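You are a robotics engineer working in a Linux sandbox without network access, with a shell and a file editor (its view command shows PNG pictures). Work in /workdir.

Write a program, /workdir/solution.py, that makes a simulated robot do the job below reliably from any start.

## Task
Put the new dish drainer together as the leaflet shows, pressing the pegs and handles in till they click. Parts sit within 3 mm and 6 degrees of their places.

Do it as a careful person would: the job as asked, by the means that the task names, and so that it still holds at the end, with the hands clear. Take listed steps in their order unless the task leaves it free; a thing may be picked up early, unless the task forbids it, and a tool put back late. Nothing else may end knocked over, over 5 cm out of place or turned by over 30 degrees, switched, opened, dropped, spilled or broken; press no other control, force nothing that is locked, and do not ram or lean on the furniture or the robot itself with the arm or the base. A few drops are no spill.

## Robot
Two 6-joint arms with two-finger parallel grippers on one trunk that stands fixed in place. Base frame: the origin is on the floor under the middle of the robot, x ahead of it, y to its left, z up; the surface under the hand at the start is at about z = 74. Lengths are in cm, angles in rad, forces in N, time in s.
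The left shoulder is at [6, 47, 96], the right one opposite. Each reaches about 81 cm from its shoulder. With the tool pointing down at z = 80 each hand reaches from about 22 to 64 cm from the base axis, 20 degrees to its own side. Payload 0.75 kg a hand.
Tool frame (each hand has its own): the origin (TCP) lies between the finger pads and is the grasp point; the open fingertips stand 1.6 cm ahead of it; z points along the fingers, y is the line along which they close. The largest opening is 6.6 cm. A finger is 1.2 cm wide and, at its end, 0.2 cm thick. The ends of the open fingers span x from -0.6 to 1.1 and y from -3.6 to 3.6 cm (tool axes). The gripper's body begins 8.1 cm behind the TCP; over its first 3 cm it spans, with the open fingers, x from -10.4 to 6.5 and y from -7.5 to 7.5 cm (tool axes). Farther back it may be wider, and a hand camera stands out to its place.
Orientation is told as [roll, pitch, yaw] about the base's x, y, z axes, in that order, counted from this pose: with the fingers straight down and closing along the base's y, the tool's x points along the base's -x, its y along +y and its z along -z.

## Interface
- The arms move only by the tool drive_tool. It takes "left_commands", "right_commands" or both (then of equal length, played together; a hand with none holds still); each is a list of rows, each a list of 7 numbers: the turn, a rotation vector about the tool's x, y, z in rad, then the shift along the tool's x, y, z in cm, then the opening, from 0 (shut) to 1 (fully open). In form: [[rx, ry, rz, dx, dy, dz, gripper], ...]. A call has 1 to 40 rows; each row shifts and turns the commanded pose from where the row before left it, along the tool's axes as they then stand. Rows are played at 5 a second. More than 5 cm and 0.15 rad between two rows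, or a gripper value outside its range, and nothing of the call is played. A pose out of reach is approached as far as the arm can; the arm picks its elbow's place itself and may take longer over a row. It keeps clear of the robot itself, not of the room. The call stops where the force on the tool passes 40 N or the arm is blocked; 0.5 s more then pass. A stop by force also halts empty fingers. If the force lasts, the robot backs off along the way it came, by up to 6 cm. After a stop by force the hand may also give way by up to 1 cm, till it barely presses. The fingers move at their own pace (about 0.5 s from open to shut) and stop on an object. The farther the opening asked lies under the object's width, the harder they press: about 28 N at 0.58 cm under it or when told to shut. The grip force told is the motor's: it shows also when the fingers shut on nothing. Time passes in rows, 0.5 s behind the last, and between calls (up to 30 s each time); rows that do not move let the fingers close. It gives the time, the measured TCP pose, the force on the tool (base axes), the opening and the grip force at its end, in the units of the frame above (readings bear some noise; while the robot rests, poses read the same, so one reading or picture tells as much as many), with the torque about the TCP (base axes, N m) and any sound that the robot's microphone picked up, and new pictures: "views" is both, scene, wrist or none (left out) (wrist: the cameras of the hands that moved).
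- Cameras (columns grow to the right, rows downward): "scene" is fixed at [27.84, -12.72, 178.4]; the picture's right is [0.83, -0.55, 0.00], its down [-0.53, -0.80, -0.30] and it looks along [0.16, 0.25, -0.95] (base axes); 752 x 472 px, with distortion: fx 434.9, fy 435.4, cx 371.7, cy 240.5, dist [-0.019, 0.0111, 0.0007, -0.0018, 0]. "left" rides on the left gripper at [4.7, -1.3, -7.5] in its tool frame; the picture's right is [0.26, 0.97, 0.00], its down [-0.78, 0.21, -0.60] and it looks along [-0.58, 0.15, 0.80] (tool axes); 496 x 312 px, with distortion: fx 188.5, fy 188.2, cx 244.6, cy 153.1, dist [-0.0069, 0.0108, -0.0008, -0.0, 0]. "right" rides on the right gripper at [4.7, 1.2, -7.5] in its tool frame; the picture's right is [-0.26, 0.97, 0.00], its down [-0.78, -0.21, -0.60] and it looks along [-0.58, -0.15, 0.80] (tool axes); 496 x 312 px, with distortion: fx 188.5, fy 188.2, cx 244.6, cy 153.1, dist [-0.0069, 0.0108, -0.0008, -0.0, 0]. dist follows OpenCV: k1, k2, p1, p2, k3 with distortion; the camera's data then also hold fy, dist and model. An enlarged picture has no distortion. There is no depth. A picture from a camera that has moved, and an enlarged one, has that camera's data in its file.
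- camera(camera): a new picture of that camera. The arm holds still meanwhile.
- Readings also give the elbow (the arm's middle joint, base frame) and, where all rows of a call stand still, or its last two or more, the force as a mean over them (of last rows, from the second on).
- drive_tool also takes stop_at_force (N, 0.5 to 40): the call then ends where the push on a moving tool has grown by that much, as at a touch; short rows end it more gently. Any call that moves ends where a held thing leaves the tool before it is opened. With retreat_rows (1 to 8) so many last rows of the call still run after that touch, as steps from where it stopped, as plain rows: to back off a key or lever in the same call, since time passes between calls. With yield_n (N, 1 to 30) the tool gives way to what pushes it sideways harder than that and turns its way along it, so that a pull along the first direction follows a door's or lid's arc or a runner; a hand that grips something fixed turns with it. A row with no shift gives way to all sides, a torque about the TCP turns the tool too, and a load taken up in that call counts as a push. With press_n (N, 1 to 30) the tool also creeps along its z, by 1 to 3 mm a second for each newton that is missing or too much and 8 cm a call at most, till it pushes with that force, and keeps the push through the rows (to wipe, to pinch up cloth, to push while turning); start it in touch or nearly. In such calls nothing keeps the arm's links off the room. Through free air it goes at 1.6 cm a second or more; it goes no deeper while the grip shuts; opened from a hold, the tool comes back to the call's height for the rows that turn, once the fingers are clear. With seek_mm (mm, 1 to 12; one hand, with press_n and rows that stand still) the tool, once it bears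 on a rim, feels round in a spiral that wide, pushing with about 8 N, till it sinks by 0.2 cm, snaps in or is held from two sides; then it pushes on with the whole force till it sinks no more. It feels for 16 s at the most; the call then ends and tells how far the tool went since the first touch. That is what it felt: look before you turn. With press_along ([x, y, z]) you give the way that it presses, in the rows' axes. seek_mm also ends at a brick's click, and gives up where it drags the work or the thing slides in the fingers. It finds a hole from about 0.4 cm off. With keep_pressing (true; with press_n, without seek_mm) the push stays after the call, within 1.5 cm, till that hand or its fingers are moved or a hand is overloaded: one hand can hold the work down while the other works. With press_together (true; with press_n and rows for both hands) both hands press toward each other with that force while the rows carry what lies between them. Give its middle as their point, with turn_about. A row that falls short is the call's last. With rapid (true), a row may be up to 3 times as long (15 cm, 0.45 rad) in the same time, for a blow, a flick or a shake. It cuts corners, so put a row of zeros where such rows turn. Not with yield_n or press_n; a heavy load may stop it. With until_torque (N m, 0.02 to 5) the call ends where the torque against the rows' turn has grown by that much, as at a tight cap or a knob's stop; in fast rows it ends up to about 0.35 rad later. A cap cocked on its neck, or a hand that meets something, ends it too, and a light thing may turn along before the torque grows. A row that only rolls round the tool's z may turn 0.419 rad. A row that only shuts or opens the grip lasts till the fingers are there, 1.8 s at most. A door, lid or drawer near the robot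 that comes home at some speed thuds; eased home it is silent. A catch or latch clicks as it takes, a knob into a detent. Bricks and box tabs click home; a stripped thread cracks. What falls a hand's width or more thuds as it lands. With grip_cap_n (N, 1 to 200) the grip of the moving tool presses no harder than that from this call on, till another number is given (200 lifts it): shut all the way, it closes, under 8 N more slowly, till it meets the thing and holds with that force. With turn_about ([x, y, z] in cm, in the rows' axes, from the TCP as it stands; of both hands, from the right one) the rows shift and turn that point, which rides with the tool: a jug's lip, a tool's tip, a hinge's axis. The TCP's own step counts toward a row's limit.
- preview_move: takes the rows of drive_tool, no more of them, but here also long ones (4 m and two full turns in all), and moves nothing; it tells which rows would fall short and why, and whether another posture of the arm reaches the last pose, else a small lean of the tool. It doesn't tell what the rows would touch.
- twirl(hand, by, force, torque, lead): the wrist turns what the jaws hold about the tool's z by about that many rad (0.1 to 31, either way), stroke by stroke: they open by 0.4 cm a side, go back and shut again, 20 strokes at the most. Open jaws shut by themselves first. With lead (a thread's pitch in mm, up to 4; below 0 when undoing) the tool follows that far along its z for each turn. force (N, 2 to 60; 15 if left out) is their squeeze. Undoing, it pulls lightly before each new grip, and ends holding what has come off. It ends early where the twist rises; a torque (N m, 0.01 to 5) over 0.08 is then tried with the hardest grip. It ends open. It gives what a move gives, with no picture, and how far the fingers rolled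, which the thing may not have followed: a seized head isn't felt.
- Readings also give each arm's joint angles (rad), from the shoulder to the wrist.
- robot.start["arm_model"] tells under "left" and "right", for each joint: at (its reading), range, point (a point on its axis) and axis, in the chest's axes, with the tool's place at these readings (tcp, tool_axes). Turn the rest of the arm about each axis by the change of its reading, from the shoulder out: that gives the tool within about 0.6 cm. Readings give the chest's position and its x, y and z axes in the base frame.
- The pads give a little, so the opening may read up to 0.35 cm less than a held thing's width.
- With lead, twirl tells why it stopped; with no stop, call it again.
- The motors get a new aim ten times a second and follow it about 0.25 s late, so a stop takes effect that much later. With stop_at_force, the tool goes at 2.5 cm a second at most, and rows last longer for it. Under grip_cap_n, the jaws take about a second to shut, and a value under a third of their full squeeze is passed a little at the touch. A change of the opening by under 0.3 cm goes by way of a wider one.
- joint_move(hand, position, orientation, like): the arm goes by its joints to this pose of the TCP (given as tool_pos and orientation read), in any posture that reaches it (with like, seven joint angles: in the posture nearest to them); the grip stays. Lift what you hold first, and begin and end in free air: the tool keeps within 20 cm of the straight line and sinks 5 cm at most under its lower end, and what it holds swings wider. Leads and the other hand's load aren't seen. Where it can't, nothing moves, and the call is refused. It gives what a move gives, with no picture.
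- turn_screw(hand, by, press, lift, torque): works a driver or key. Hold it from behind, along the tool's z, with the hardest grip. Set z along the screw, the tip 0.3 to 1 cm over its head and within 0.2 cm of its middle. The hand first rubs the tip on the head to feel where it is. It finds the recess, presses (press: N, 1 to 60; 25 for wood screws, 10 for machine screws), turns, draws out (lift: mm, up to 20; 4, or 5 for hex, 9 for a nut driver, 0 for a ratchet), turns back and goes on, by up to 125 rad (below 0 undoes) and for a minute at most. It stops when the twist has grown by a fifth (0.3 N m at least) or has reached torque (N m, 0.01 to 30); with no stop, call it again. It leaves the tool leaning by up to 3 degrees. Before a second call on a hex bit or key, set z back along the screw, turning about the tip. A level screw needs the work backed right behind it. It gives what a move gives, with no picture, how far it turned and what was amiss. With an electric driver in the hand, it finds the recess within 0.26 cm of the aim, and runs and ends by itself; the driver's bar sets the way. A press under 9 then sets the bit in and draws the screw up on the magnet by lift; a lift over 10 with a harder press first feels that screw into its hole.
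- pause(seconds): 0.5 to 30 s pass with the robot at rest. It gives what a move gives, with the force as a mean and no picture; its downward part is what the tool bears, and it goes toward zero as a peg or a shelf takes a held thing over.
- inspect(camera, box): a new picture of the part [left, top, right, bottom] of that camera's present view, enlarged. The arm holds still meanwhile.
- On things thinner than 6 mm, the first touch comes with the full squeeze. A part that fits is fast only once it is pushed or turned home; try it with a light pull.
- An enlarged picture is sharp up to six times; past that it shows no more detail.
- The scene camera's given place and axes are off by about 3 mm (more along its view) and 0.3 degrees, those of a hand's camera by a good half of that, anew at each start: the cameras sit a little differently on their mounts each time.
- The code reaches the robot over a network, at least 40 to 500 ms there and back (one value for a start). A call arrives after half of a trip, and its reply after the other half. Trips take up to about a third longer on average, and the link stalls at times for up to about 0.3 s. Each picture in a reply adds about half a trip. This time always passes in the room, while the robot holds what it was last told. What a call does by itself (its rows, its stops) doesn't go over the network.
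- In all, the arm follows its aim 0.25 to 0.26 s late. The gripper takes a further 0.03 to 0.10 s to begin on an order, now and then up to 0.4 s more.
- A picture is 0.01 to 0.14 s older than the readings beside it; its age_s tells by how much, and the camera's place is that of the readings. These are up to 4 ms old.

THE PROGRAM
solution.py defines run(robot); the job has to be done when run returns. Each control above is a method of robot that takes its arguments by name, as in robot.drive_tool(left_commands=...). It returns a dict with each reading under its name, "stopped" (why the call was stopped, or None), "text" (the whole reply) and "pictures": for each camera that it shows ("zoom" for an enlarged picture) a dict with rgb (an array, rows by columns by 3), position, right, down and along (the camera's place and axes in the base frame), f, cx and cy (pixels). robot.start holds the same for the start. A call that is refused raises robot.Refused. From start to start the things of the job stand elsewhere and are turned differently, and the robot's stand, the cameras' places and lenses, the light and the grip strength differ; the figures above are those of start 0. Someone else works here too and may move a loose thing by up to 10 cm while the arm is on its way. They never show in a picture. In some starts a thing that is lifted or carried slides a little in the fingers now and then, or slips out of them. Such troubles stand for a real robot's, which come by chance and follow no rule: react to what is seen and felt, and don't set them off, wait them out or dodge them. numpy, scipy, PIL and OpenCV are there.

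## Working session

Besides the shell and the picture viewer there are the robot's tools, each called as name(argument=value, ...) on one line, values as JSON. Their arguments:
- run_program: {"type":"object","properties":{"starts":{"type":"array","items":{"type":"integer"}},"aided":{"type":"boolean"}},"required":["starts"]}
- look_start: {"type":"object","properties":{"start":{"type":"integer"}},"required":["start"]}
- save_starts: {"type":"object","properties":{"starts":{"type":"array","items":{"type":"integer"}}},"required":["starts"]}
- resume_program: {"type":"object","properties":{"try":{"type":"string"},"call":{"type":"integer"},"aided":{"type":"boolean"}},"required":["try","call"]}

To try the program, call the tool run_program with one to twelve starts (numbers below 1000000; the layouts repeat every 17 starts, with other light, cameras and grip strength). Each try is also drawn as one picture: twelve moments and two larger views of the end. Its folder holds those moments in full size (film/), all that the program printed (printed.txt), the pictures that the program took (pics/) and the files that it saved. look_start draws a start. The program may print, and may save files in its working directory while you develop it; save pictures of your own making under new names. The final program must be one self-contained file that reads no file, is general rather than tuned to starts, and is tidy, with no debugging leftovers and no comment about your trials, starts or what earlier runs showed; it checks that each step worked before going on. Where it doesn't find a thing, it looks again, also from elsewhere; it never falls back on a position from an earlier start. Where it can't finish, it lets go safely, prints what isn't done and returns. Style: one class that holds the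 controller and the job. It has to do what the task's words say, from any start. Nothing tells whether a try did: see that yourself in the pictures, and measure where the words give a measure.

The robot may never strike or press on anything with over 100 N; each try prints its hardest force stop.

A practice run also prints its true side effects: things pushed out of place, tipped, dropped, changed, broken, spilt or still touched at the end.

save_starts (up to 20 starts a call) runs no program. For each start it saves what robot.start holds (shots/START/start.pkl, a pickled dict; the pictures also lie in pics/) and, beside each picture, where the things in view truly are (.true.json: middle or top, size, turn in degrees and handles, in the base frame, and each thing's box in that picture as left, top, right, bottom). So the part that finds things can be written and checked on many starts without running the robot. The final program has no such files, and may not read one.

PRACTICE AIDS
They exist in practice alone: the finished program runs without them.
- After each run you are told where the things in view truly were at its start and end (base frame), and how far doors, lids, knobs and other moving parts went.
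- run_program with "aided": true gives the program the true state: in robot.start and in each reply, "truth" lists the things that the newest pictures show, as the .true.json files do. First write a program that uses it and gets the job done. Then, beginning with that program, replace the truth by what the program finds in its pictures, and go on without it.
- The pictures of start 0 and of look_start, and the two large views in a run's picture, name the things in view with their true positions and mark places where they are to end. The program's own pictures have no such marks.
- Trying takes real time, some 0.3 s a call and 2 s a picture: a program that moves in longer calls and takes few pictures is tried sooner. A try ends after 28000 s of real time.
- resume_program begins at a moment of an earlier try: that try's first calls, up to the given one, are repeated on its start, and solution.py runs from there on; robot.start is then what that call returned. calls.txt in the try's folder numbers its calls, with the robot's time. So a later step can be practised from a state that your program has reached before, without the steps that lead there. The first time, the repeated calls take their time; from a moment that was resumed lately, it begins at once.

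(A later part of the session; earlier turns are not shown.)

```bash
cd /workdir; cat dev/c_vision.py dev/d_arm.py
```

```text
# ---------------------------------------------------------------- pictures


def make_view(picture):
    """An undistorted picture with its camera's pose and the channels in which edges are sought."""
    T = np.eye(4)
    T[:3, :3] = Rotation.from_matrix(np.column_stack([picture[k] for k in ("right", "down", "along")])).as_matrix()
    T[:3, 3] = picture["position"]
    rgb = picture["rgb"].astype(np.float32)
    r, g, b = cv2.split(rgb)
    channels = [np.log(0.4 * g + 0.6 * b + 30),
                1.5 * np.clip((r - g) / (r + g + 20), 0.1, 0.6),
                1.5 * np.clip((g - r) / (r + g + 20), 0.0, 0.5),
                np.log(r + 30),
                4 * np.log(b + 200) - 2 * np.log(r + 200)]
    return SimpleNamespace(T=T, f=picture["f"], centre=np.array([picture["cx"], picture["cy"]]), rgb=rgb,
                           channels=channels, slopes={}, fits=[], hidden=np.zeros(r.shape, np.uint8), fingers=None)


def slopes(view, blur):
    """Gradients (channel, row, column, 2) of the view at this blur, scaled to the height of a step."""
    if blur not in view.slopes:
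        soft = [cv2.GaussianBlur(c, (0, 0), blur) for c in view.channels]
        gain = 2.5 * math.hypot(blur, 0.9) / 8
        view.slopes[blur] = np.stack([np.dstack([cv2.Sobel(c, -1, 1, 0), cv2.Sobel(c, -1, 0, 1)]) for c in soft]) * gain
    return view.slopes[blur]


def project(view, points):
    """Pixels and depths of points."""
    q = (np.asarray(points, float) - view.T[:3, 3]) @ view.T[:3, :3]
    depth = np.maximum(q[..., 2], 0.5)
    return view.centre + view.f * q[..., :2] / depth[..., None], depth


def lookup(image, pixels, outside=0):
    """The image's values at the nearest pixels."""
    x, y = np.rint(np.clip(pixels, -1, 9999)).astype(int).T
    inside = (x >= 0) & (y >= 0) & (x < image.shape[1]) & (y < image.shape[0])
    return np.where(inside, image[np.where(inside, y, 0), np.where(inside, x, 0)], outside).T


def paint_hull(mask, pixels):
    corners = np.rint(np.clip(pixels, -8000, 8000) * 8).astype(np.int32)
    cv2.fillConvexPoly(mask, cv2.convexHull(corners), 1, shift=3)


def silhouette(view, kind, T):
    mask = np.zeros_like(view.hidden)
    form = SHAPES[kind]
    for corners in form.blocks:
        pixels, depth = project(view, carry(T, corners))
        if depth.min() > 1:
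            paint_hull(mask, pixels)
    if len(form.rods):
        centres = carry(T, form.rods[:, :3])
        across = unit(np.cross(centres - view.T[:3, 3], view.T[:3, 1]))
        other = unit(np.cross(across, centres - view.T[:3, 3]))
        angles = np.arange(12)[:, None, None] * math.pi / 6
        pixels, depth = project(view, centres + form.rods[:, 6:7] * (np.cos(angles) * across + np.sin(angles) * other))
        for k in np.flatnonzero(depth.min(axis=0) > 1):
            paint_hull(mask, pixels[:, k])
    return mask


def grown(mask, pixels):
    size = 2 * max(1, round(pixels)) + 1
    return cv2.dilate(mask, np.ones((size, size), np.uint8))


def edges_of(view, kind, T, hidden=None, above=-1.0):
    """The edges that a thing at T shows in the view: point, tangent, way to the brighter side (own axes), channel."""
    form = SHAPES[kind]
    eye = carry(inverse(T), view.T[:3, 3])
    e = form.edges
    sight = unit(eye - e[:, :3])
    first, second = (e[:, 6:9] * sight).sum(1) > 0.06, (e[:, 9:12] * sight).sum(1) > 0.06
    both, outline = first & second, (first != second) & (e[:, 20] > 0)
    contrast = np.where(both, e[:, 18] - e[:, 19], np.where(e[:, 21] >= 0, 1, np.where(first, e[:, 18], e[:, 19]) - FLOOR))
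    side = np.where(first[:, None], e[:, 12:15], e[:, 15:18]) * np.sign(contrast)[:, None]
    channel = np.where(both, e[:, 22], np.maximum(e[:, 21], LIGHT))
    rows = [np.column_stack([e[:, :6], side, channel, outline])[(both | outline) & (contrast != 0)]]
    r = form.rods
    sight = unit(eye - r[:, :3])
    across = np.cross(r[:, 3:6], sight)
    slant = np.linalg.norm(across, axis=1)
    sides = [(r[slant > 0.12], sign * unit(across[slant > 0.12])) for sign in (-1, 1)]
    for k in np.flatnonzero((slant[1:-1] < np.minimum(slant[:-2], slant[2:]) - 1e-4) & (slant[1:-1] < 0.14)) + 1:
        sides.append((r[[k] * 24], unit(np.cross(ring(1, 1, 1, 0.26)[1], sight[k]))))
    for centres, out in sides:
        along = unit(np.cross(out, eye - centres[:, :3]))
        rows.append(np.column_stack([centres[:, :3] + centres[:, 6:7] * out, along, -out, centres[:, 7], np.ones(len(out))]))
    rows = np.vstack(rows)
    pixels, normals, depth = edge_pixels(view, rows, T)
    covered = view.hidden if hidden is None else view.hidden | hidden
    keep = (lookup(covered, pixels + 3 * normals, 1) == 0) & (lookup(covered, pixels - 3 * normals, 1) == 0)
    keep &= (depth > 2) & (rows[:, 2] > above)
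    if form.blocks:
        keep &= (rows[:, 10] == 0) | (lookup(silhouette(view, kind, T), pixels - 2.5 * normals) == 0)
    rows = rows[keep]
    if view.fingers:
        mount, opening = view.fingers
        rays = mount[:3, 3] + np.linspace(0.25, 0.97, 30)[:, None, None] * (carry(mount @ inverse(view.T) @ T, rows[:, :3]) - mount[:3, 3])
        rows = rows[hand_gaps(rays, opening + 0.24 * (1.6 - rays[..., 2]))[:2].min(axis=(0, 1)) > 0]
    if len(form.boxes):
        ray = eye - rows[:, None, :3]
        ray[np.abs(ray) < 1e-6] = 1e-6
        a, b = (form.boxes[:, :3] + 0.04 - rows[:, None, :3]) / ray, (form.boxes[:, 3:] - 0.04 - rows[:, None, :3]) / ray
        enter, leave = np.minimum(a, b).max(2), np.maximum(a, b).min(2)
        rows = rows[~((enter < leave) & (enter > 0)).any(1)]
    return rows


def edge_pixels(view, rows, T):
    """Pixels of the edges, their normals in the picture (toward the brighter side) and their depths."""
    points = carry(T, rows[:, :3])
    pixels, depth = project(view, points)
    along = project(view, points + 0.02 * rows[:, 3:6] @ T[:3, :3].T)[0] - pixels
    side = project(view, points + 0.02 * rows[:, 6:9] @ T[:3, :3].T)[0] - pixels
    normals = unit(along[:, ::-1] * [1, -1])
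    return pixels, normals * np.where((normals * side).sum(1) < 0, -1, 1)[:, None], depth


def match_edges(view, rows, T, reach):
    """For each edge: its pixel, its normal, the way along that to the best edge in the picture, and that one's weight."""
    pixels, normals, _ = edge_pixels(view, rows, T)
    blur = 2.0 if reach > 7 else 1.0
    ways = np.arange(-math.ceil(reach) - 1, math.ceil(reach) + 2)
    probes = (pixels[:, None] + ways[None, :, None] * normals[:, None]).astype(np.float32)
    found = np.zeros(probes.shape, np.float32)
    for channel in np.unique(rows[:, 9]).astype(int):
        mine = rows[:, 9] == channel
        found[mine] = cv2.remap(slopes(view, blur)[channel], probes[mine], None, cv2.INTER_LINEAR)
    rise = (found * normals[:, None]).sum(2)
    rise = np.where(rows[:, 9:10] == PALE, np.abs(rise), rise)
    straight = rise > 0.88 * np.linalg.norm(found, axis=2)
    left, mid, right = rise[:, :-2], rise[:, 1:-1], rise[:, 2:]
    worth = np.clip((mid - 0.03) / 0.12, 0, 1) * straight[:, 1:-1] * (mid >= left) * (mid > right)
    best = np.argmax(worth * np.sqrt(np.clip(mid, 0, 0.6)) * np.exp(-(ways[1:-1] / reach) ** 2), axis=1)
    k = np.arange(len(rows)), best
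    fine = 0.5 * (left[k] - right[k]) / np.minimum(left[k] - 2 * mid[k] + right[k], -1e-6)
    return pixels, normals, ways[1:-1][best] + np.clip(fine, -0.5, 0.5), worth[k]


def edge_rates(view, rows, T, normals, pivot):
    """How far each edge moves along its normal for a shift, and a turn about the pivot (outer axes)."""
    points = carry(T, rows[:, :3])
    pixels, depth = project(view, points)
    slant = ((pixels - view.centre) * normals).sum(1) / view.f
    rate = np.column_stack([normals, -slant]) @ view.T[:3, :3].T * (view.f / depth)[:, None]
    return np.hstack([rate, np.cross(points - pivot, rate)])


def refine(view, rows, T, prior, spread, reaches):
    """Moves T till its edges lie on the picture's. prior: the expected pose's frame (T's own at that pose, pivot) and spread."""
    expected, frame = prior
    axes = np.kron(np.eye(2), frame[:3, :3])
    stiffness = axes @ np.diag(1 / np.square(spread)) @ axes.T
    offset = inverse(expected) @ frame
    for reach in reaches:
        _, normals, way, weight = match_edges(view, rows, T, reach)
        here = T @ offset
        rates, gone = edge_rates(view, rows, T, normals, here[:3, 3]), step_between(frame, here)
        step, scale = np.zeros(6), max(0.7, reach / 4)
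        for soft in (2.0, 1.4, 1.0, 1.0):
            w = weight / (1 + ((way - rates @ step) / (soft * scale)) ** 2) ** 2 / (2.5 * scale) ** 2
            step = np.linalg.solve(rates.T * w @ rates + stiffness, rates.T * w @ way - stiffness @ gone)
        T = moved(here, step) @ inverse(offset)
    return T


def agreement(view, rows, T):
    """The share of the edges that the picture shows in their places."""
    if len(rows) < 12:
        return 0.0
    _, _, way, weight = match_edges(view, rows, T, 2.5)
    return float(np.mean(np.sqrt(weight) * np.exp(-(way / 1.5) ** 2)))


def hide_fingers(view, tool, opening):
    """Marks the pixels of a hand's view that its own fingers cover."""
    wedge = [(x, y, z) for z, xs, ys in ((1.65, (-0.4, 0.9), (0, 0.3)), (-4.4, (-2.6, 2.7), (0, 2.2))) for x in xs for y in ys]
    root = [(x, y, z) for z, xs in ((-4.0, (-3.0, 2.5)), (-5.0, (-3.0, 2.9)), (-6.6, (-3.0, 2.3))) for x in xs for y in (0, 4.4)]
    for side in (-1, 1):
        for corners in (wedge, root):
            paint_hull(view.hidden, project(view, carry(tool, (np.array(corners) + [0, opening / 2, 0]) * [1, side, 1]))[0])
    view.hidden = grown(view.hidden, 2)


def grid(*axes):
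    return np.stack(np.meshgrid(*axes, indexing="ij"), -1).reshape(-1, len(axes))


def span(reach, step):
    count = math.floor(reach / step + 0.5)
    return np.arange(-count, count + 1) * step


def likely_steps(view, rows, T, pivot, steps, slack, count):
    """Those few of the steps (shift, turn about the pivot) that best lay the edges within slack pixels of the picture's."""
    rows = rows[np.random.default_rng(0).permutation(len(rows))[:260]]
    _, normals, _ = edge_pixels(view, rows, T)
    sectors = np.rint(np.arctan2(normals[:, 1], normals[:, 0]) * 8 / math.pi).astype(int) % 16
    kinds, index = np.unique(rows[:, 9].astype(int) * 16 + sectors, return_inverse=True)
    maps = []
    for kind in kinds:
        slope = slopes(view, 1.3)[kind // 16]
        rise = slope @ np.float32([math.cos(kind * math.pi / 8), math.sin(kind * math.pi / 8)])
        rise = np.abs(rise) if kind // 16 == PALE else rise
        fit = np.clip((rise - 0.04) / 0.2, 0, 1) * (rise > 0.92 * cv2.magnitude(slope[..., 0].copy(), slope[..., 1].copy()))
        fit = cv2.GaussianBlur(cv2.dilate(fit, np.ones((2 * slack - 1,) * 2, np.uint8)), (0, 0), slack / 2)
        fit -= 0.7 * cv2.blur(fit, (10 * slack + 1,) * 2)
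        maps.append(cv2.copyMakeBorder(np.where(view.hidden > 0, np.float32(0), fit), 1, 1, 1, 1, cv2.BORDER_CONSTANT, value=0))
    maps, arms, scores = np.array(maps), (carry(T, rows[:, :3]) - pivot).astype(np.float32), []
    for chunk in np.array_split(steps, len(steps) // 1500 + 1):
        turns = (view.T[:3, :3].T @ Rotation.from_rotvec(chunk[:, 3:]).as_matrix()).astype(np.float32)
        q = turns @ arms.T + ((pivot + chunk[:, :3] - view.T[:3, 3]) @ view.T[:3, :3]).astype(np.float32)[:, :, None]
        scale = view.f / np.maximum(q[:, 2], 0.5)
        x = np.clip(q[:, 0] * scale + view.centre[0] + 1.5, 0, maps.shape[2] - 1).astype(np.int32)
        y = np.clip(q[:, 1] * scale + view.centre[1] + 1.5, 0, maps.shape[1] - 1).astype(np.int32)
        scores.append(maps[index, y, x].mean(1))
    scores, best = np.concatenate(scores), []
    middle = arms[:: max(1, len(arms) // 6)]
    places = steps[:, None, :3] + np.cross(steps[:, None, 3:], middle)
    apart = 4 * slack * np.linalg.norm(middle.mean(0) + pivot - view.T[:3, 3]) / view.f
    for _ in range(count):
        k = int(np.argmax(scores))
        best.append(steps[k])
        scores[np.linalg.norm(places - places[k], axis=2).max(1) < apart] = -9
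    return best


def about(pivot, step):
    """The motion that turns about the pivot and shifts, as a pose."""
    return pose(pivot + step[:3], step[3:]) @ pose(-pivot)


def scene_edges(view, things, others=()):
    """The edges of several things (kind, pose, height above which it shows) in the base frame, as far as nothing hides them."""
    eye, rows = view.T[:3, 3], []
    covers = [(np.linalg.norm(T[:3, 3] - eye), silhouette(view, kind, T)) for kind, T, _ in [*things, *others]]
    for k, (kind, T, above) in enumerate(things):
        hidden = np.zeros_like(view.hidden)
        for j, (far, cover) in enumerate(covers):
            if j != k and (far < covers[k][0] or not SHAPES[kind].blocks):
                hidden |= cover
        mine = edges_of(view, kind, T, hidden, above)
        mine[:, :9] = (mine[:, :9].reshape(-1, 3) @ T[:3, :3].T).reshape(-1, 9)
        mine[:, :3] += T[:3, 3]
        rows.append(mine)
    return np.vstack(rows)


def register(view, things, others, frame, spread, steps=None, slack=4):
    """The motion that lays the things on the view, and how well. It is a small one in the frame, or near one of the steps."""
    still, pivot = np.eye(4), frame[:3, 3]
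    rows = scene_edges(view, things, others)
    if len(rows) < 12:
        return still, 0.0
    tries = [still]
    if steps is not None:
        tries += [about(pivot, step) for step in likely_steps(view, rows, still, pivot, steps, slack, 4)]
    tries = [refine(view, rows, E, (still, frame), spread, (10, 7, 5, 3)) for E in tries]
    E = max(tries, key=lambda E: agreement(view, rows, E))
    camera, view.T = view.T, inverse(E) @ view.T
    rows = scene_edges(view, things, others)
    view.T = camera
    E = refine(view, rows, E, (still, frame), spread, (4, 3, 2, 2))
    view.fits.append((rows, E))
    return E, agreement(view, rows, E)


# ---------------------------------------------------------------- the arms

SHOULDER = dict(left=np.array([6.0, 47.0, 96.0]), right=np.array([6.0, -47.0, 96.0]))
UPPER_ARM, FOREARM, HAND = 30.6, 30.0, 20.0
FULL_OPENING = 6.6
STIFFNESS = np.array([90, 240, 230, 25, 80, 10])  # N m per rad


def joints_of(hand, T):
    """Joint angles that give the tool this pose, with the elbow up; the arm is stretched where it is too far."""
    x, y, z = T[:3, 3] - HAND * T[:3, 2] - SHOULDER[hand]
    far = math.hypot(x, y, z)
    bend = math.acos(min(0.985, (far ** 2 - UPPER_ARM ** 2 - FOREARM ** 2) / (2 * UPPER_ARM * FOREARM)))
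    waist = math.atan2(y, x)
    lift = math.atan2(math.hypot(x, y), z) - math.atan2(FOREARM * math.sin(bend), UPPER_ARM + FOREARM * math.cos(bend))
    R = (flat(0, 0, 0, waist) @ pose(turn=(0, lift + bend, 0)))[:3, :3].T @ T[:3, :3]
    return np.array([waist, lift, bend, math.atan2(R[1, 2], R[0, 2]), math.acos(min(1.0, R[2, 2])), math.atan2(R[2, 1], -R[2, 0])])


def pose_of(hand, q):
    """The tool's pose at these joint angles."""
    return (flat(*SHOULDER[hand], q[0]) @ pose(turn=(0, q[1], 0)) @ pose((0, 0, UPPER_ARM), (0, q[2], 0))
            @ flat(0, 0, FOREARM, q[3]) @ pose(turn=(0, q[4], 0)) @ flat(0, 0, HAND, q[5]))


def joint_rates(hand, q):
    """The tool's step (rows) for a turn of each joint (columns)."""
    T = pose_of(hand, q)
    return np.column_stack([step_between(T, pose_of(hand, q + nudge)) for nudge in np.eye(6) * 1e-5]) / 1e-5


def play(q):
    """How far each joint's aim must lead before the joint follows, in rad. The shoulder's grows with its load."""
    out = UPPER_ARM * math.sin(q[1]) + FOREARM * math.sin(q[1] + q[2])
    return np.array([0.003, 0.00026 * max(out, 25), 0.006, 0.004, 0.0035, 0.0035])


def tool_pose(place, orientation):
    T = pose(place)
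    T[:3, :3] = Rotation.from_euler("xyz", orientation).as_matrix()
    return T @ TOOL_DOWN


def bearing(hand, T):
    x, y, _ = T[:3, 3] - SHOULDER[hand]
    return math.atan2(y, x)


def line(hand, A, B, pace):
    """Poses from A (left out) straight to B, turning the way that the wrist can."""
    ends = []
    for T in (A, B):
        angles = Rotation.from_matrix((T @ TOOL_DOWN)[:3, :3]).as_euler("xyz")
        angles[2] = bearing(hand, T) + wrap(angles[2] - bearing(hand, T))
        ends.append(np.r_[T[:3, 3], angles])
    way = ends[1] - ends[0]
    count = max(1, math.ceil(np.linalg.norm(way[:3]) / pace), math.ceil(np.linalg.norm(way[3:]) / (0.03 * pace)))
    return [tool_pose(*np.split(ends[0] + way * k / count, 2)) for k in range(1, count + 1)]


def rows_through(aims, openings):
    """The rows of drive_tool that lead from the first aim through the others."""
    rows = []
    for A, B, opening in zip(aims, aims[1:], openings):
        step = inverse(A) @ B
        count = max(1, math.ceil(np.linalg.norm(step[:3, 3]) / 4.9), math.ceil(np.linalg.norm(turn_of(step)) / 0.145))
        turn, shift = turn_of(step) / count, step[:3, 3] / count
        for k in range(count):
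            rows.append([*turn.tolist(), *(shift @ pose(turn=k * turn)[:3, :3]).tolist(), min(1.0, max(0.0, opening / FULL_OPENING))])
    return rows


def hand_gaps(points, opening):
    """How far points (tool axes) lie outside the fingers, their roots, their rail, the camera and the gripper's body."""
    x, y, z = np.moveaxis(points, -1, 0)
    out, back, wide = np.abs(y) - opening / 2, 1.6 - z, np.abs(x - 0.25)
    pieces = [(-back, -out, 0.93 * (out - 0.2 - 0.39 * back), 0.95 * (wide - 0.6 - 0.34 * back), wide - 2.7, out - 4.4),
              (z + 4.1, wide - 2.7, -out, out - 4.4),
              (z + 6.5, wide - 3.0, np.abs(y) - 7.5),
              (z + 6.4, np.abs(x - 4.7) - 2.0, np.abs(y) - 3.4),
              (z + 8.1, x - 6.5, -10.4 - x, np.abs(y) - 7.5)]
    return np.array([np.max(piece, axis=0) for piece in pieces])


def clearance(tool, opening, balls):
    """The gap between the hand and the nearest of these balls (centre, radius)."""
    near = balls[np.abs(balls[:, :3] - tool[:3, 3]).max(1) < 20]
    return float((hand_gaps((near[:, :3] - tool[:3, 3]) @ tool[:3, :3], opening) - near[:, 3]).min(initial=9))
```

```bash
cd /workdir; cat dev/e_survey.py dev/f_job.py dev/g_dev.py
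```

```text
# ---------------------------------------------------------------- the table from above

CELL = 0.5
MAP_X, MAP_Y = np.arange(12, 88, CELL), np.arange(-66, 70, CELL)
PLANAR = [1.5, 1.5, 0.02, 0.001, 0.001, 0.1]


def from_above(view, image, height):
    """An image of the view, laid out on the map's cells at this height over the table."""
    pixels = project(view, grid(MAP_X, MAP_Y, [TABLE_Z + height]))[0].reshape(len(MAP_X), -1, 2)
    return cv2.remap(image.astype(np.float32), pixels.astype(np.float32), None, cv2.INTER_LINEAR)


def colours(view):
    """Masks of the view's wood, greys, tray colour, red and teal. The wood's own colour sets the white balance."""
    r, g, b = cv2.split(np.log(cv2.GaussianBlur(view.rgb, (0, 0), 0.7) + 8))
    warm, yellow = r - g, g - b
    brown = (warm > 0.2) & (warm < 0.6) & (yellow > 0.1)
    warm, yellow = warm - np.median(warm[brown]) + 0.35, yellow - np.median(yellow[brown]) + 0.25
    light = np.exp(g - np.median(g[brown]))
    red, teal = (warm > 0.7) | ((warm > 0.14) & (yellow < 0.1) & (light < 0.65)), warm < -0.3
    return SimpleNamespace(wood=(warm > 0.24) & ~red & (yellow > 0.1), grey=(np.abs(warm) < 0.14) & (np.abs(yellow) < 0.13),
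                           tray=(warm < 0.23) & ~teal & (yellow > 0.17), red=red, teal=teal, light=light)


def table_edge(view, masks):
    """How far ahead the table begins."""
    middle = np.abs(MAP_Y) < 55
    wood = from_above(view, masks.wood * masks.light, 0)[:, middle].mean(1)
    rise = wood[3:] - wood[:-3]
    return float(MAP_X[np.argmax(rise[: len(rise) * 2 // 5])] + 1.5 * CELL)


def peaks(scores, count, apart):
    """The best few cells (x, y, layer) of scores (layer, x, y) that lie apart from each other."""
    layers, best, found = scores.argmax(0), scores.max(0), []
    for _ in range(count):
        i, j = np.unravel_index(np.argmax(best), best.shape)
        found.append((MAP_X[i], MAP_Y[j], layers[i, j]))
        best[np.hypot(MAP_X[:, None] - MAP_X[i], MAP_Y - MAP_Y[j]) < apart] = -9
    return found


def dish_guesses(view, masks, kind):
    """Poses at which a patch of the dish's colour and size lies, either way round."""
    own = masks.grey if kind == "base" else masks.tray
    patch = from_above(view, own + 0.5 * (masks.red | masks.teal), 1.0)
    half = SHAPES[kind].edges[:, :2].max(0)
    cells, yaws, scores = grid(span(23, CELL), span(23, CELL), [0]), np.radians(np.arange(0, 180, 4)), []
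    for yaw in yaws:
        out = (np.abs(carry(flat(0, 0, 0, -yaw), cells)[:, :2]) - half).max(1).reshape(int(math.sqrt(len(cells))), -1)
        inside, border, around = out < 0, (out < 0) & (out > -2), (out > 0) & (out < 2)
        kernel = 0.5 * inside / inside.sum() + 0.5 * border / border.sum() - 0.7 * around / around.sum()
        scores.append(cv2.filter2D(patch, -1, kernel.astype(np.float32)))
    return [flat(x, y, TABLE_Z, yaws[k] + flip) for x, y, k in peaks(np.array(scores), 3, 12) for flip in (0, math.pi)]


def cup_guesses(view, masks):
    """Places at which something red of a cup's size stands."""
    layers = [cv2.blur(from_above(view, masks.red, height), (9, 9)) for height in (1.0, 3.5, 6.0, 8.8)]
    beyond = np.minimum(*[cv2.blur(from_above(view, masks.red, height), (9, 9)) for height in (-5.0, 14.5)])
    scores = 0.5 * np.mean(layers, axis=0) + 0.5 * np.min(layers, axis=0) - 0.1 * beyond
    return [(x, y) for x, y, _ in peaks(scores[None], 6, 5.5) if scores[MAP_X == x, MAP_Y == y] > 0.45]


def fit_flat(view, host, contents, T, others=(), shift=1.5, turn=0.07, slack=2):
    """Lays a thing that stands on the table, with what it holds, on a view of the scene camera."""
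    things = [(host, T, -1)] + [(kind, T @ at, 1.15) for kind, at in contents]
    steps = grid(span(shift, 0.3), span(shift, 0.3), [0], [0], [0], span(turn, 0.025 if contents or host != "cup" else 0.1))
    E, score = register(view, things, others, T, PLANAR, steps, slack)
    T = E @ T
    return flat(*T[:3, 3], yaw_of(T)), score
# ---------------------------------------------------------------- grasps

# Per kind: height of the grip on the part, its width there, the opening to come with and the one to let go with.
GRIP = dict(tall=(8.95, 0.7, 2.8, 1.3), low=(6.15, 0.7, 2.8, 1.2), handle=(6.0, 1.0, 3.0, 1.5), peg=(7.6, 1.36, 3.4, 2.4), cup=(7.8, 5.2, 6.6, 6.0))
CARRY_Z = TABLE_Z + 11.3
WRIST_BOX = [90, 0, 406, 199]


def grasp(kind, turn, lean, roll):
    """The tool's pose in the frame of the part. It leans with its camera's side down, and grips toward that side then."""
    shift = 0.0 if kind == "peg" else -2.4 * lean
    return (flat(0, 0, GRIP[kind][0], turn) @ pose((shift, 0, 0), (roll, 0, 0)) @ pose(turn=(0, -lean, 0))
            @ TOOL_DOWN @ pose((-0.25, 0, -0.7)))


def strain(hand, T):
    """Below 1 where the arm reaches this pose with room to spare."""
    q = joints_of(hand, T)
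    far = np.linalg.norm(T[:3, 3] - HAND * T[:3, 2] - SHOULDER[hand])
    return max((far - 54) / 5, (abs(q[5]) - 2.3) / 0.5, (abs(q[3]) - 0.9) / 0.5, (0.8 - q[4]) / 0.4, (q[4] - 1.85) / 0.25, 0)


class Trouble(Exception):
    """A step did not work out."""


class DrainerJob:
    def __init__(self, robot):
        self.robot, self.state = robot, robot.start
        self.arms = {}
        for hand in SHOULDER:
            read = self.read(hand)
            self.arms[hand] = SimpleNamespace(aim=read, opening=FULL_OPENING, sag=np.zeros(6), skew=np.zeros(6), skews={},
                                              mount=inverse(read) @ make_view(robot.start["pictures"][hand]).T)
        self.dishes, self.parts = {}, []

    # ------------------------------------------------------------ moving

    def read(self, hand):
        return tool_pose(self.state[hand + "_tool_pos"], self.state[hand + "_orientation"])

    def skewed(self, hand, T, sign=1):
        """From a pose as the motors read it to the true one, or back."""
        turn = flat(0, 0, 0, bearing(hand, T))[:3, :3]
        return moved(T, sign * (self.arms[hand].skew.reshape(2, 3) @ turn.T).ravel())

    def tool(self, hand):
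        return self.skewed(hand, self.read(hand))

    def drive(self, hand, aims, **options):
        """Plays the aims; False if the arm was stopped on the way."""
        arm = self.arms[hand]
        rows = rows_through([arm.aim, *aims], [arm.opening] * len(aims))
        for first in range(0, len(rows), 40):
            self.state = self.robot.drive_tool(**{hand + "_commands": rows[first:first + 40]}, views="none", **options)
            if self.state["stopped"]:
                arm.aim, arm.sag = self.read(hand), np.zeros(6)
                return False
        arm.aim = aims[-1]
        return True

    def track(self, hand, targets, pace):
        """Aims that take the tool on straight lines through true poses, leading each joint by its play, and the last joint angles."""
        arm = self.arms[hand]
        corners = [self.read(hand)] + [self.skewed(hand, T, -1) for T in targets]
        q, side, aims = joints_of(hand, corners[0]), np.zeros(6), []
        for A, B in zip(corners, corners[1:]):
            for T in line(hand, A, B, pace):
                goal = joints_of(hand, T)
                turning = np.abs(goal - q) > 0.0008
                side, q = np.where(turning, np.sign(goal - q), side), np.where(turning, goal, q)
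                aims.append(pose_of(hand, goal - arm.sag + play(goal) * side))
        return aims, goal

    def go(self, hand, *targets, opening=None, pace=3.5, **options):
        arm = self.arms[hand]
        arm.opening = arm.opening if opening is None else opening
        aims, goal = self.track(hand, targets, pace)
        return self.drive(hand, aims + aims[-1:] * 2 + [pose_of(hand, goal - arm.sag)], **options)

    def settle(self, hand, target, point=(0, 0, 0), within=0.08):
        """Brings this point of the tool right over its place. Each joint comes from the side that a way down would take."""
        arm = self.arms[hand]
        for gain in (0.9, 0.5, 0.4, 0.3):
            aims, goal = self.track(hand, [target], 2.0)
            lead = play(goal) * np.where(joints_of(hand, lifted(pose_of(hand, goal), -1)) - goal > -0.0008, 1, -1)
            back, forth, middle = (pose_of(hand, goal - arm.sag + share * lead) for share in (-1.1, 1, 0))
            if not self.drive(hand, aims[:-1] + [back] * 3 + [forth] * 3 + [middle]):
                return False
            arm.sag += gain * (joints_of(hand, self.read(hand)) - goal)
            miss = carry(self.tool(hand), point) - carry(target, point)
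            self.note("settle", miss, step_between(target, self.tool(hand))[3:])
            if math.hypot(*miss[:2]) < within and abs(miss[2]) < 2.5 * within:
                return True
        return False

    def push(self, hand, force, rows=5):
        """Builds up this force (N, base axes) where the tool stands."""
        arm = self.arms[hand]
        q = joints_of(hand, self.read(hand))
        torque = joint_rates(hand, q)[:3].T @ force / 100
        lead = play(q) * np.clip(torque / 0.3, -1, 1)
        aims = [pose_of(hand, q - arm.sag + lead + min(1, k / rows) * torque / STIFFNESS) for k in range(1, rows + 3)]
        return self.drive(hand, aims)

    def set_opening(self, hand, opening):
        self.arms[hand].opening = opening
        self.drive(hand, [self.arms[hand].aim] * 3)
        return self.state[hand + "_opening"]

    def park(self, hand):
        side = math.copysign(1, SHOULDER[hand][1])
        self.go(hand, tool_pose((25, side * 25, 106), (0, 0, -side * 0.7)), tool_pose((12, side * 20, 106), (0, 0, -side * 1.2)))

    # ------------------------------------------------------------ seeing

    def place_of(self, part):
        return self.dishes[part.host] @ part.at if part.host else part.at

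    def wrist_view(self, hand):
        view = make_view(self.robot.inspect(camera=hand, box=WRIST_BOX)["pictures"]["zoom"])
        view.read = view.T @ inverse(self.arms[hand].mount)
        view.tool = self.skewed(hand, view.read)
        view.T = view.tool @ self.arms[hand].mount
        hide_fingers(view, view.tool, self.state[hand + "_opening"])
        return view

    def group(self, host):
        return [(host, self.dishes[host], -1)] + [(p.kind, self.place_of(p), 1.15) for p in self.parts if p.host == host]

    def locate_hand(self, hand, view, things, wide):
        """Finds how the hand truly stands from where its camera sees these things."""
        steps = grid([0], [0], [0], span(0.14, 0.014), span(0.14, 0.014), span(0.12, 0.03)) if wide else None
        E, score = register(view, things, (), pose(view.T[:3, 3]), [1.5, 1.5, 1.0, 0.06, 0.06, 0.06], steps)
        if score > 0.4:
            view.tool, view.T = inverse(E) @ view.tool, inverse(E) @ view.T
            turn = flat(0, 0, 0, bearing(hand, view.read))[:3, :3]
            self.arms[hand].skew = (step_between(view.read, view.tool).reshape(2, 3) @ turn).ravel()
        self.note("hand", things[0][0], score, self.arms[hand].skew, view=view)
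        return score > 0.4

    def locate_held(self, hand, view, part):
        """Finds how the part lies in the fingers, and hides it from later searches."""
        T = view.tool @ part.at
        E, score = register(view, [(part.kind, T, -1)], (), view.tool @ pose((0.25, 0, 0.7)), [0.4, 0.15, 0.3, 0.05, 0.05, 0.02])
        self.note("held", score, step_between(part.at, inverse(view.tool) @ E @ T))
        if score > 0.3:
            part.at = inverse(view.tool) @ E @ T
        view.hidden |= grown(silhouette(view, part.kind, view.tool @ part.at), 3)
        return score > 0.3

    # ------------------------------------------------------------ handling

    def balls(self, but=None):
        rows = [np.column_stack([carry(self.place_of(p), SHAPES[p.kind].balls[:, :3]), SHAPES[p.kind].balls[:, 3]])
                for p in self.parts if p is not but and p.host not in SHOULDER]
        return np.vstack(rows)

    def choose(self, hand, part, seat):
        """The best grasp for this part and seat: its cost, the grasp, and the part's pose on the base."""
        kind, source, balls = part.kind, self.place_of(part), self.balls(part)
        count = dict(peg=12, cup=4).get(kind, 2)
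        turns = np.arange(count) * 2 * math.pi / count
        options = []
        for lean in (0, 0.2, 0.38, 0.52):
            for roll in (0, -0.12, 0.12) if count == 2 else (0,):
                def cost(T, opening):
                    high = self.skewed(hand, lifted(T, CARRY_Z - TABLE_Z - FLOOR_Z), -1)
                    return strain(hand, high) ** 4 + (max(0, 1.2 - clearance(T, opening, balls)) / 0.9) ** 2
                picks = [(cost(source @ grasp(kind, t, lean, roll), GRIP[kind][2]), t) for t in turns]
                puts = [(cost(self.dishes["base"] @ seat @ grasp(kind, t, lean, roll), GRIP[kind][3]), t) for t in turns]
                (a, pick), (b, put) = min(picks), min(puts)
                options.append((a + b + lean + abs(roll), (pick, lean, roll), put - pick))
        total, numbers, turn = min(options)
        self.note("choose", kind, total, numbers, turn)
        return total, grasp(kind, *numbers), seat @ flat(0, 0, 0, turn)

    def pick(self, hand, part, G):
        kind = part.kind
        T = self.place_of(part) @ G
        above = lifted(T, CARRY_Z + 1.6 - T[2, 3])
        here = self.tool(hand)
        self.go(hand, lifted(here, max(0, above[2, 3] - here[2, 3])), above, opening=GRIP[kind][2])
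        for wide in (True, False):
            view = self.wrist_view(hand)
            things = self.group(part.host) if part.host else [(kind, part.at, -1)]
            if not self.locate_hand(hand, view, things, wide):
                raise Trouble("not seen")
            P = self.place_of(part)
            E, score = register(view, [(kind, P, 1.15)], (), P, [0.1, 0.1, 0.02, 0.02, 0.02, 0.02])
            self.note("part", score, step_between(P, E @ P))
            T = E @ P @ G
            if wide:
                self.settle(hand, lifted(T, 2.2 if kind != "cup" else 3.5), within=0.15)
        self.settle(hand, T, within=0.1)
        width = self.set_opening(hand, 0)
        self.note("grip", width, self.state[hand + "_grip_force"])
        part.host, part.at = hand, inverse(self.tool(hand)) @ E @ P
        T = self.tool(hand)
        self.go(hand, lifted(T, 2.0), pace=0.8)
        self.go(hand, lifted(T, CARRY_Z - TABLE_Z - FLOOR_Z))
        view = self.wrist_view(hand)
        self.locate_held(hand, view, part)
        self.note("lifted", self.state[hand + "_opening"], view=view)

    def insert(self, hand, part, seat):
        def target(height):
            return lifted(self.dishes["base"] @ seat, height) @ inverse(part.at)
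        self.go(hand, target(CARRY_Z - TABLE_Z - FLOOR_Z))
        for height in (2.6, 1.6, None):
            view = self.wrist_view(hand)
            self.locate_held(hand, view, part)
            if not self.locate_hand(hand, view, self.group("base"), height == 2.6):
                raise Trouble("base not seen")
            self.note("off", step_between(self.dishes["base"] @ seat, view.tool @ part.at), self.truth(part, seat))
            if height:
                self.settle(hand, target(height), part.at[:3, 3], 0.15 if height > 2 else 0.06)
        for height in (0.9, 0.5, 0.0):
            self.go(hand, target(height), pace=0.4)
            self.note("down", step_between(self.dishes["base"] @ seat, self.tool(hand) @ part.at), self.state[hand + "_force"], self.truth(part, seat))
        for force in dict(peg=(5, 10, 15, 20, 25, 30), handle=(5, 10, 15, 20, 25, 30)).get(part.kind, (4, 8)):
            self.push(hand, -force * UP)
            self.note("push", force, step_between(self.dishes["base"] @ seat, self.tool(hand) @ part.at), self.state[hand + "_force"], self.truth(part, seat))
        self.push(hand, 0 * UP, 1)
        view = self.wrist_view(hand)
        self.locate_held(hand, view, part)
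        self.locate_hand(hand, view, self.group("base"), False)
        self.note("seated", step_between(self.dishes["base"] @ seat, view.tool @ part.at))

    def release(self, hand, part, seat):
        self.set_opening(hand, GRIP[part.kind][3])
        part.host, part.at = "base", seat
        self.note("opened", self.truth(part, seat))
        T = self.tool(hand)
        self.go(hand, lifted(T, 2.0), pace=1.0)
        self.go(hand, lifted(T, CARRY_Z + 1.6 - T[2, 3]))
        self.note("left", self.truth(part, seat))

import pickle
np.set_printoptions(precision=2, suppress=True, linewidth=200)
LOG = open("log.txt", "w"); VIEWS = []
def _note(self, *a, view=None):
    def f(x):
        if isinstance(x, np.ndarray) and x.shape == (6,): return "[%.2f %.2f %.2f | %.1f %.1f %.1f]" % (*x[:3], *np.degrees(x[3:]))
        if isinstance(x, float): return "%.2f" % x
        if isinstance(x, tuple): return "(" + " ".join(map(f, x)) + ")"
        return str(x)
    tag = ""
    if view is not None:
        tag = "#%d" % len(VIEWS); VIEWS.append(1)
        raw = view.rgb.astype(np.uint8)[:, :, ::-1]
        im = cv2.resize(raw, None, fx=2, fy=2, interpolation=cv2.INTER_CUBIC)
        for px, n, way, w in view.drawn:
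            for p, nn, aa, b in zip(px, n, way, w):
                q = (p + 0.5) * 2 - 0.5; t = nn[::-1] * [1, -1] * 1.2
                cv2.line(im, tuple(np.rint((q - t) * 8).astype(int)), tuple(np.rint((q + t) * 8).astype(int)), (0, 255, 0) if b > 0.2 and abs(aa) < 1.2 else (255, 0, 255), 1, cv2.LINE_AA, 3)
        cv2.putText(im, tag + " " + str(a[0]), (5, im.shape[0] - 8), 0, 0.8, (0, 255, 255), 2)
        cv2.imwrite("v%03d.jpg" % (len(VIEWS) - 1), im)
    print("%.0f" % self.state["time"], *map(f, a), tag, file=LOG, flush=True)
DrainerJob.note = _note
_mv = make_view
def make_view(p):
    v = _mv(p); v.drawn = []; return v
_reg = register
def register(view, *a, **k):
    n = len(view.fits); out = _reg(view, *a, **k)
    for rows, E in view.fits[n:]:
        if len(rows): view.drawn.append(match_edges(view, rows, E, 2.5))
    return out
KIND = {'drainer base': 'base', 'tall plate hoop': 'tall', 'low plate hoop': 'low', 'cutlery cup': 'cup', 'tumbler peg': 'peg', 'drainer handle': 'handle'}
def true_things(truth):
    return [(KIND[t['name']], flat(*t['centre'][:2], t['foot_top_z'][0], np.radians(t['yaw'] + (90 if KIND[t['name']] in ('tall', 'low', 'handle') else 0)))) for t in truth if t['name'] in KIND]
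def true_survey(job):
    W = true_things(job.robot.camera(camera='scene')['truth'])
    job.dishes['base'] = [T for k, T in W if k == 'base'][0]
    H = [T for k, T in W if k in ('tall', 'low')]; P = [T for k, T in W if k == 'peg']; G = [T for k, T in W if k == 'handle']
    job.dishes['hoop_tray'] = flat(*np.mean([T[:2, 3] for T in H], 0), 74, wrap(yaw_of(H[0]), np.pi))
    job.dishes['peg_tray'] = flat(*np.mean([T[:2, 3] for T in P], 0), 74, wrap(yaw_of(G[0]), np.pi)) @ pose((10.5, 0, 0))
    job.parts = [SimpleNamespace(kind=k, host=t, at=flat(x, y, FLOOR_Z)) for t in HOLDERS for k, x, y in HOLDERS[t]]
    job.parts += [SimpleNamespace(kind='cup', host=None, at=T) for k, T in W if k == 'cup']
def _truth(self, part, seat):
    tr = self.state.get('truth')
    if not tr: return ''
    S = self.dishes['base'] @ seat; out = ''
    b = [t for t in tr if t['name'] == 'drainer base']
    if b:
        self._tb = flat(*b[0]['centre'][:2], 74, np.radians(b[0]['yaw']))
    S = getattr(self, '_tb', self.dishes['base']) @ seat
    c = [t for t in tr if KIND.get(t['name']) == part.kind]
    if c:
        t = min(c, key=lambda t: np.linalg.norm(np.array(t['centre'][:2]) - S[:2, 3]))
        out = 'TRUE d %s z %.1f yaw %.0f tilt %s' % (np.array(t['centre'][:2]) - S[:2, 3], t['centre'][2] - t['size'][2] / 2 - 74.4, np.degrees(wrap(np.radians(t['yaw']) - yaw_of(S), np.pi / 2)), t['tilt'])
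    if b: out += ' base %s %s' % (b[0]['centre'][:2], b[0]['yaw'])
    extra = [l for l in self.state['text'].split('\n') if any(w in l.lower() for w in ('click', 'sound', 'thud', 'heard'))]
    return out + ' ' + ' '.join(extra)
DrainerJob.truth = _truth
def shot(job, P, half, name):
    c = make_view(job.robot.start['pictures']['scene']); (u, v), d = project(c, P); a = half * c.f / d
    r = job.robot.inspect(camera='scene', box=[max(0, int(u - a * 1.59)), max(0, int(v - a)), min(752, int(u + a * 1.59)), min(472, int(v + a))])
    cv2.imwrite(name + '.jpg', r['pictures']['zoom']['rgb'][:, :, ::-1])
def do(job, hand, i, side=False):
    kind,x,y,t=SEATS[i]; seat=flat(x,y,FLOOR_Z,t)
    opts=[(job.choose(hand,p,seat),p) for p in job.parts if p.kind==kind and p.host!='base']
    (c,G,seat),part=min(opts,key=lambda o:o[0][0])
    if c>4: job.note('skip',i,c); return
    job.pick(hand,part,G)
    if side:
        s=1 if hand=='left' else -1
        T=job.tool(hand); H=tool_pose((36,8*s,103),(0,0,-0.5*s)); job.go(hand,H@inverse(part.at)@inverse(TOOL_DOWN)@inverse(flat(0,0,0,0))@np.eye(4) if False else lifted(T,6))
        shot(job,(job.tool(hand)@part.at)[:3,3]+[0,0,3],7,'side%d'%i)
    job.insert(hand,part,seat); job.release(hand,part,seat)
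```

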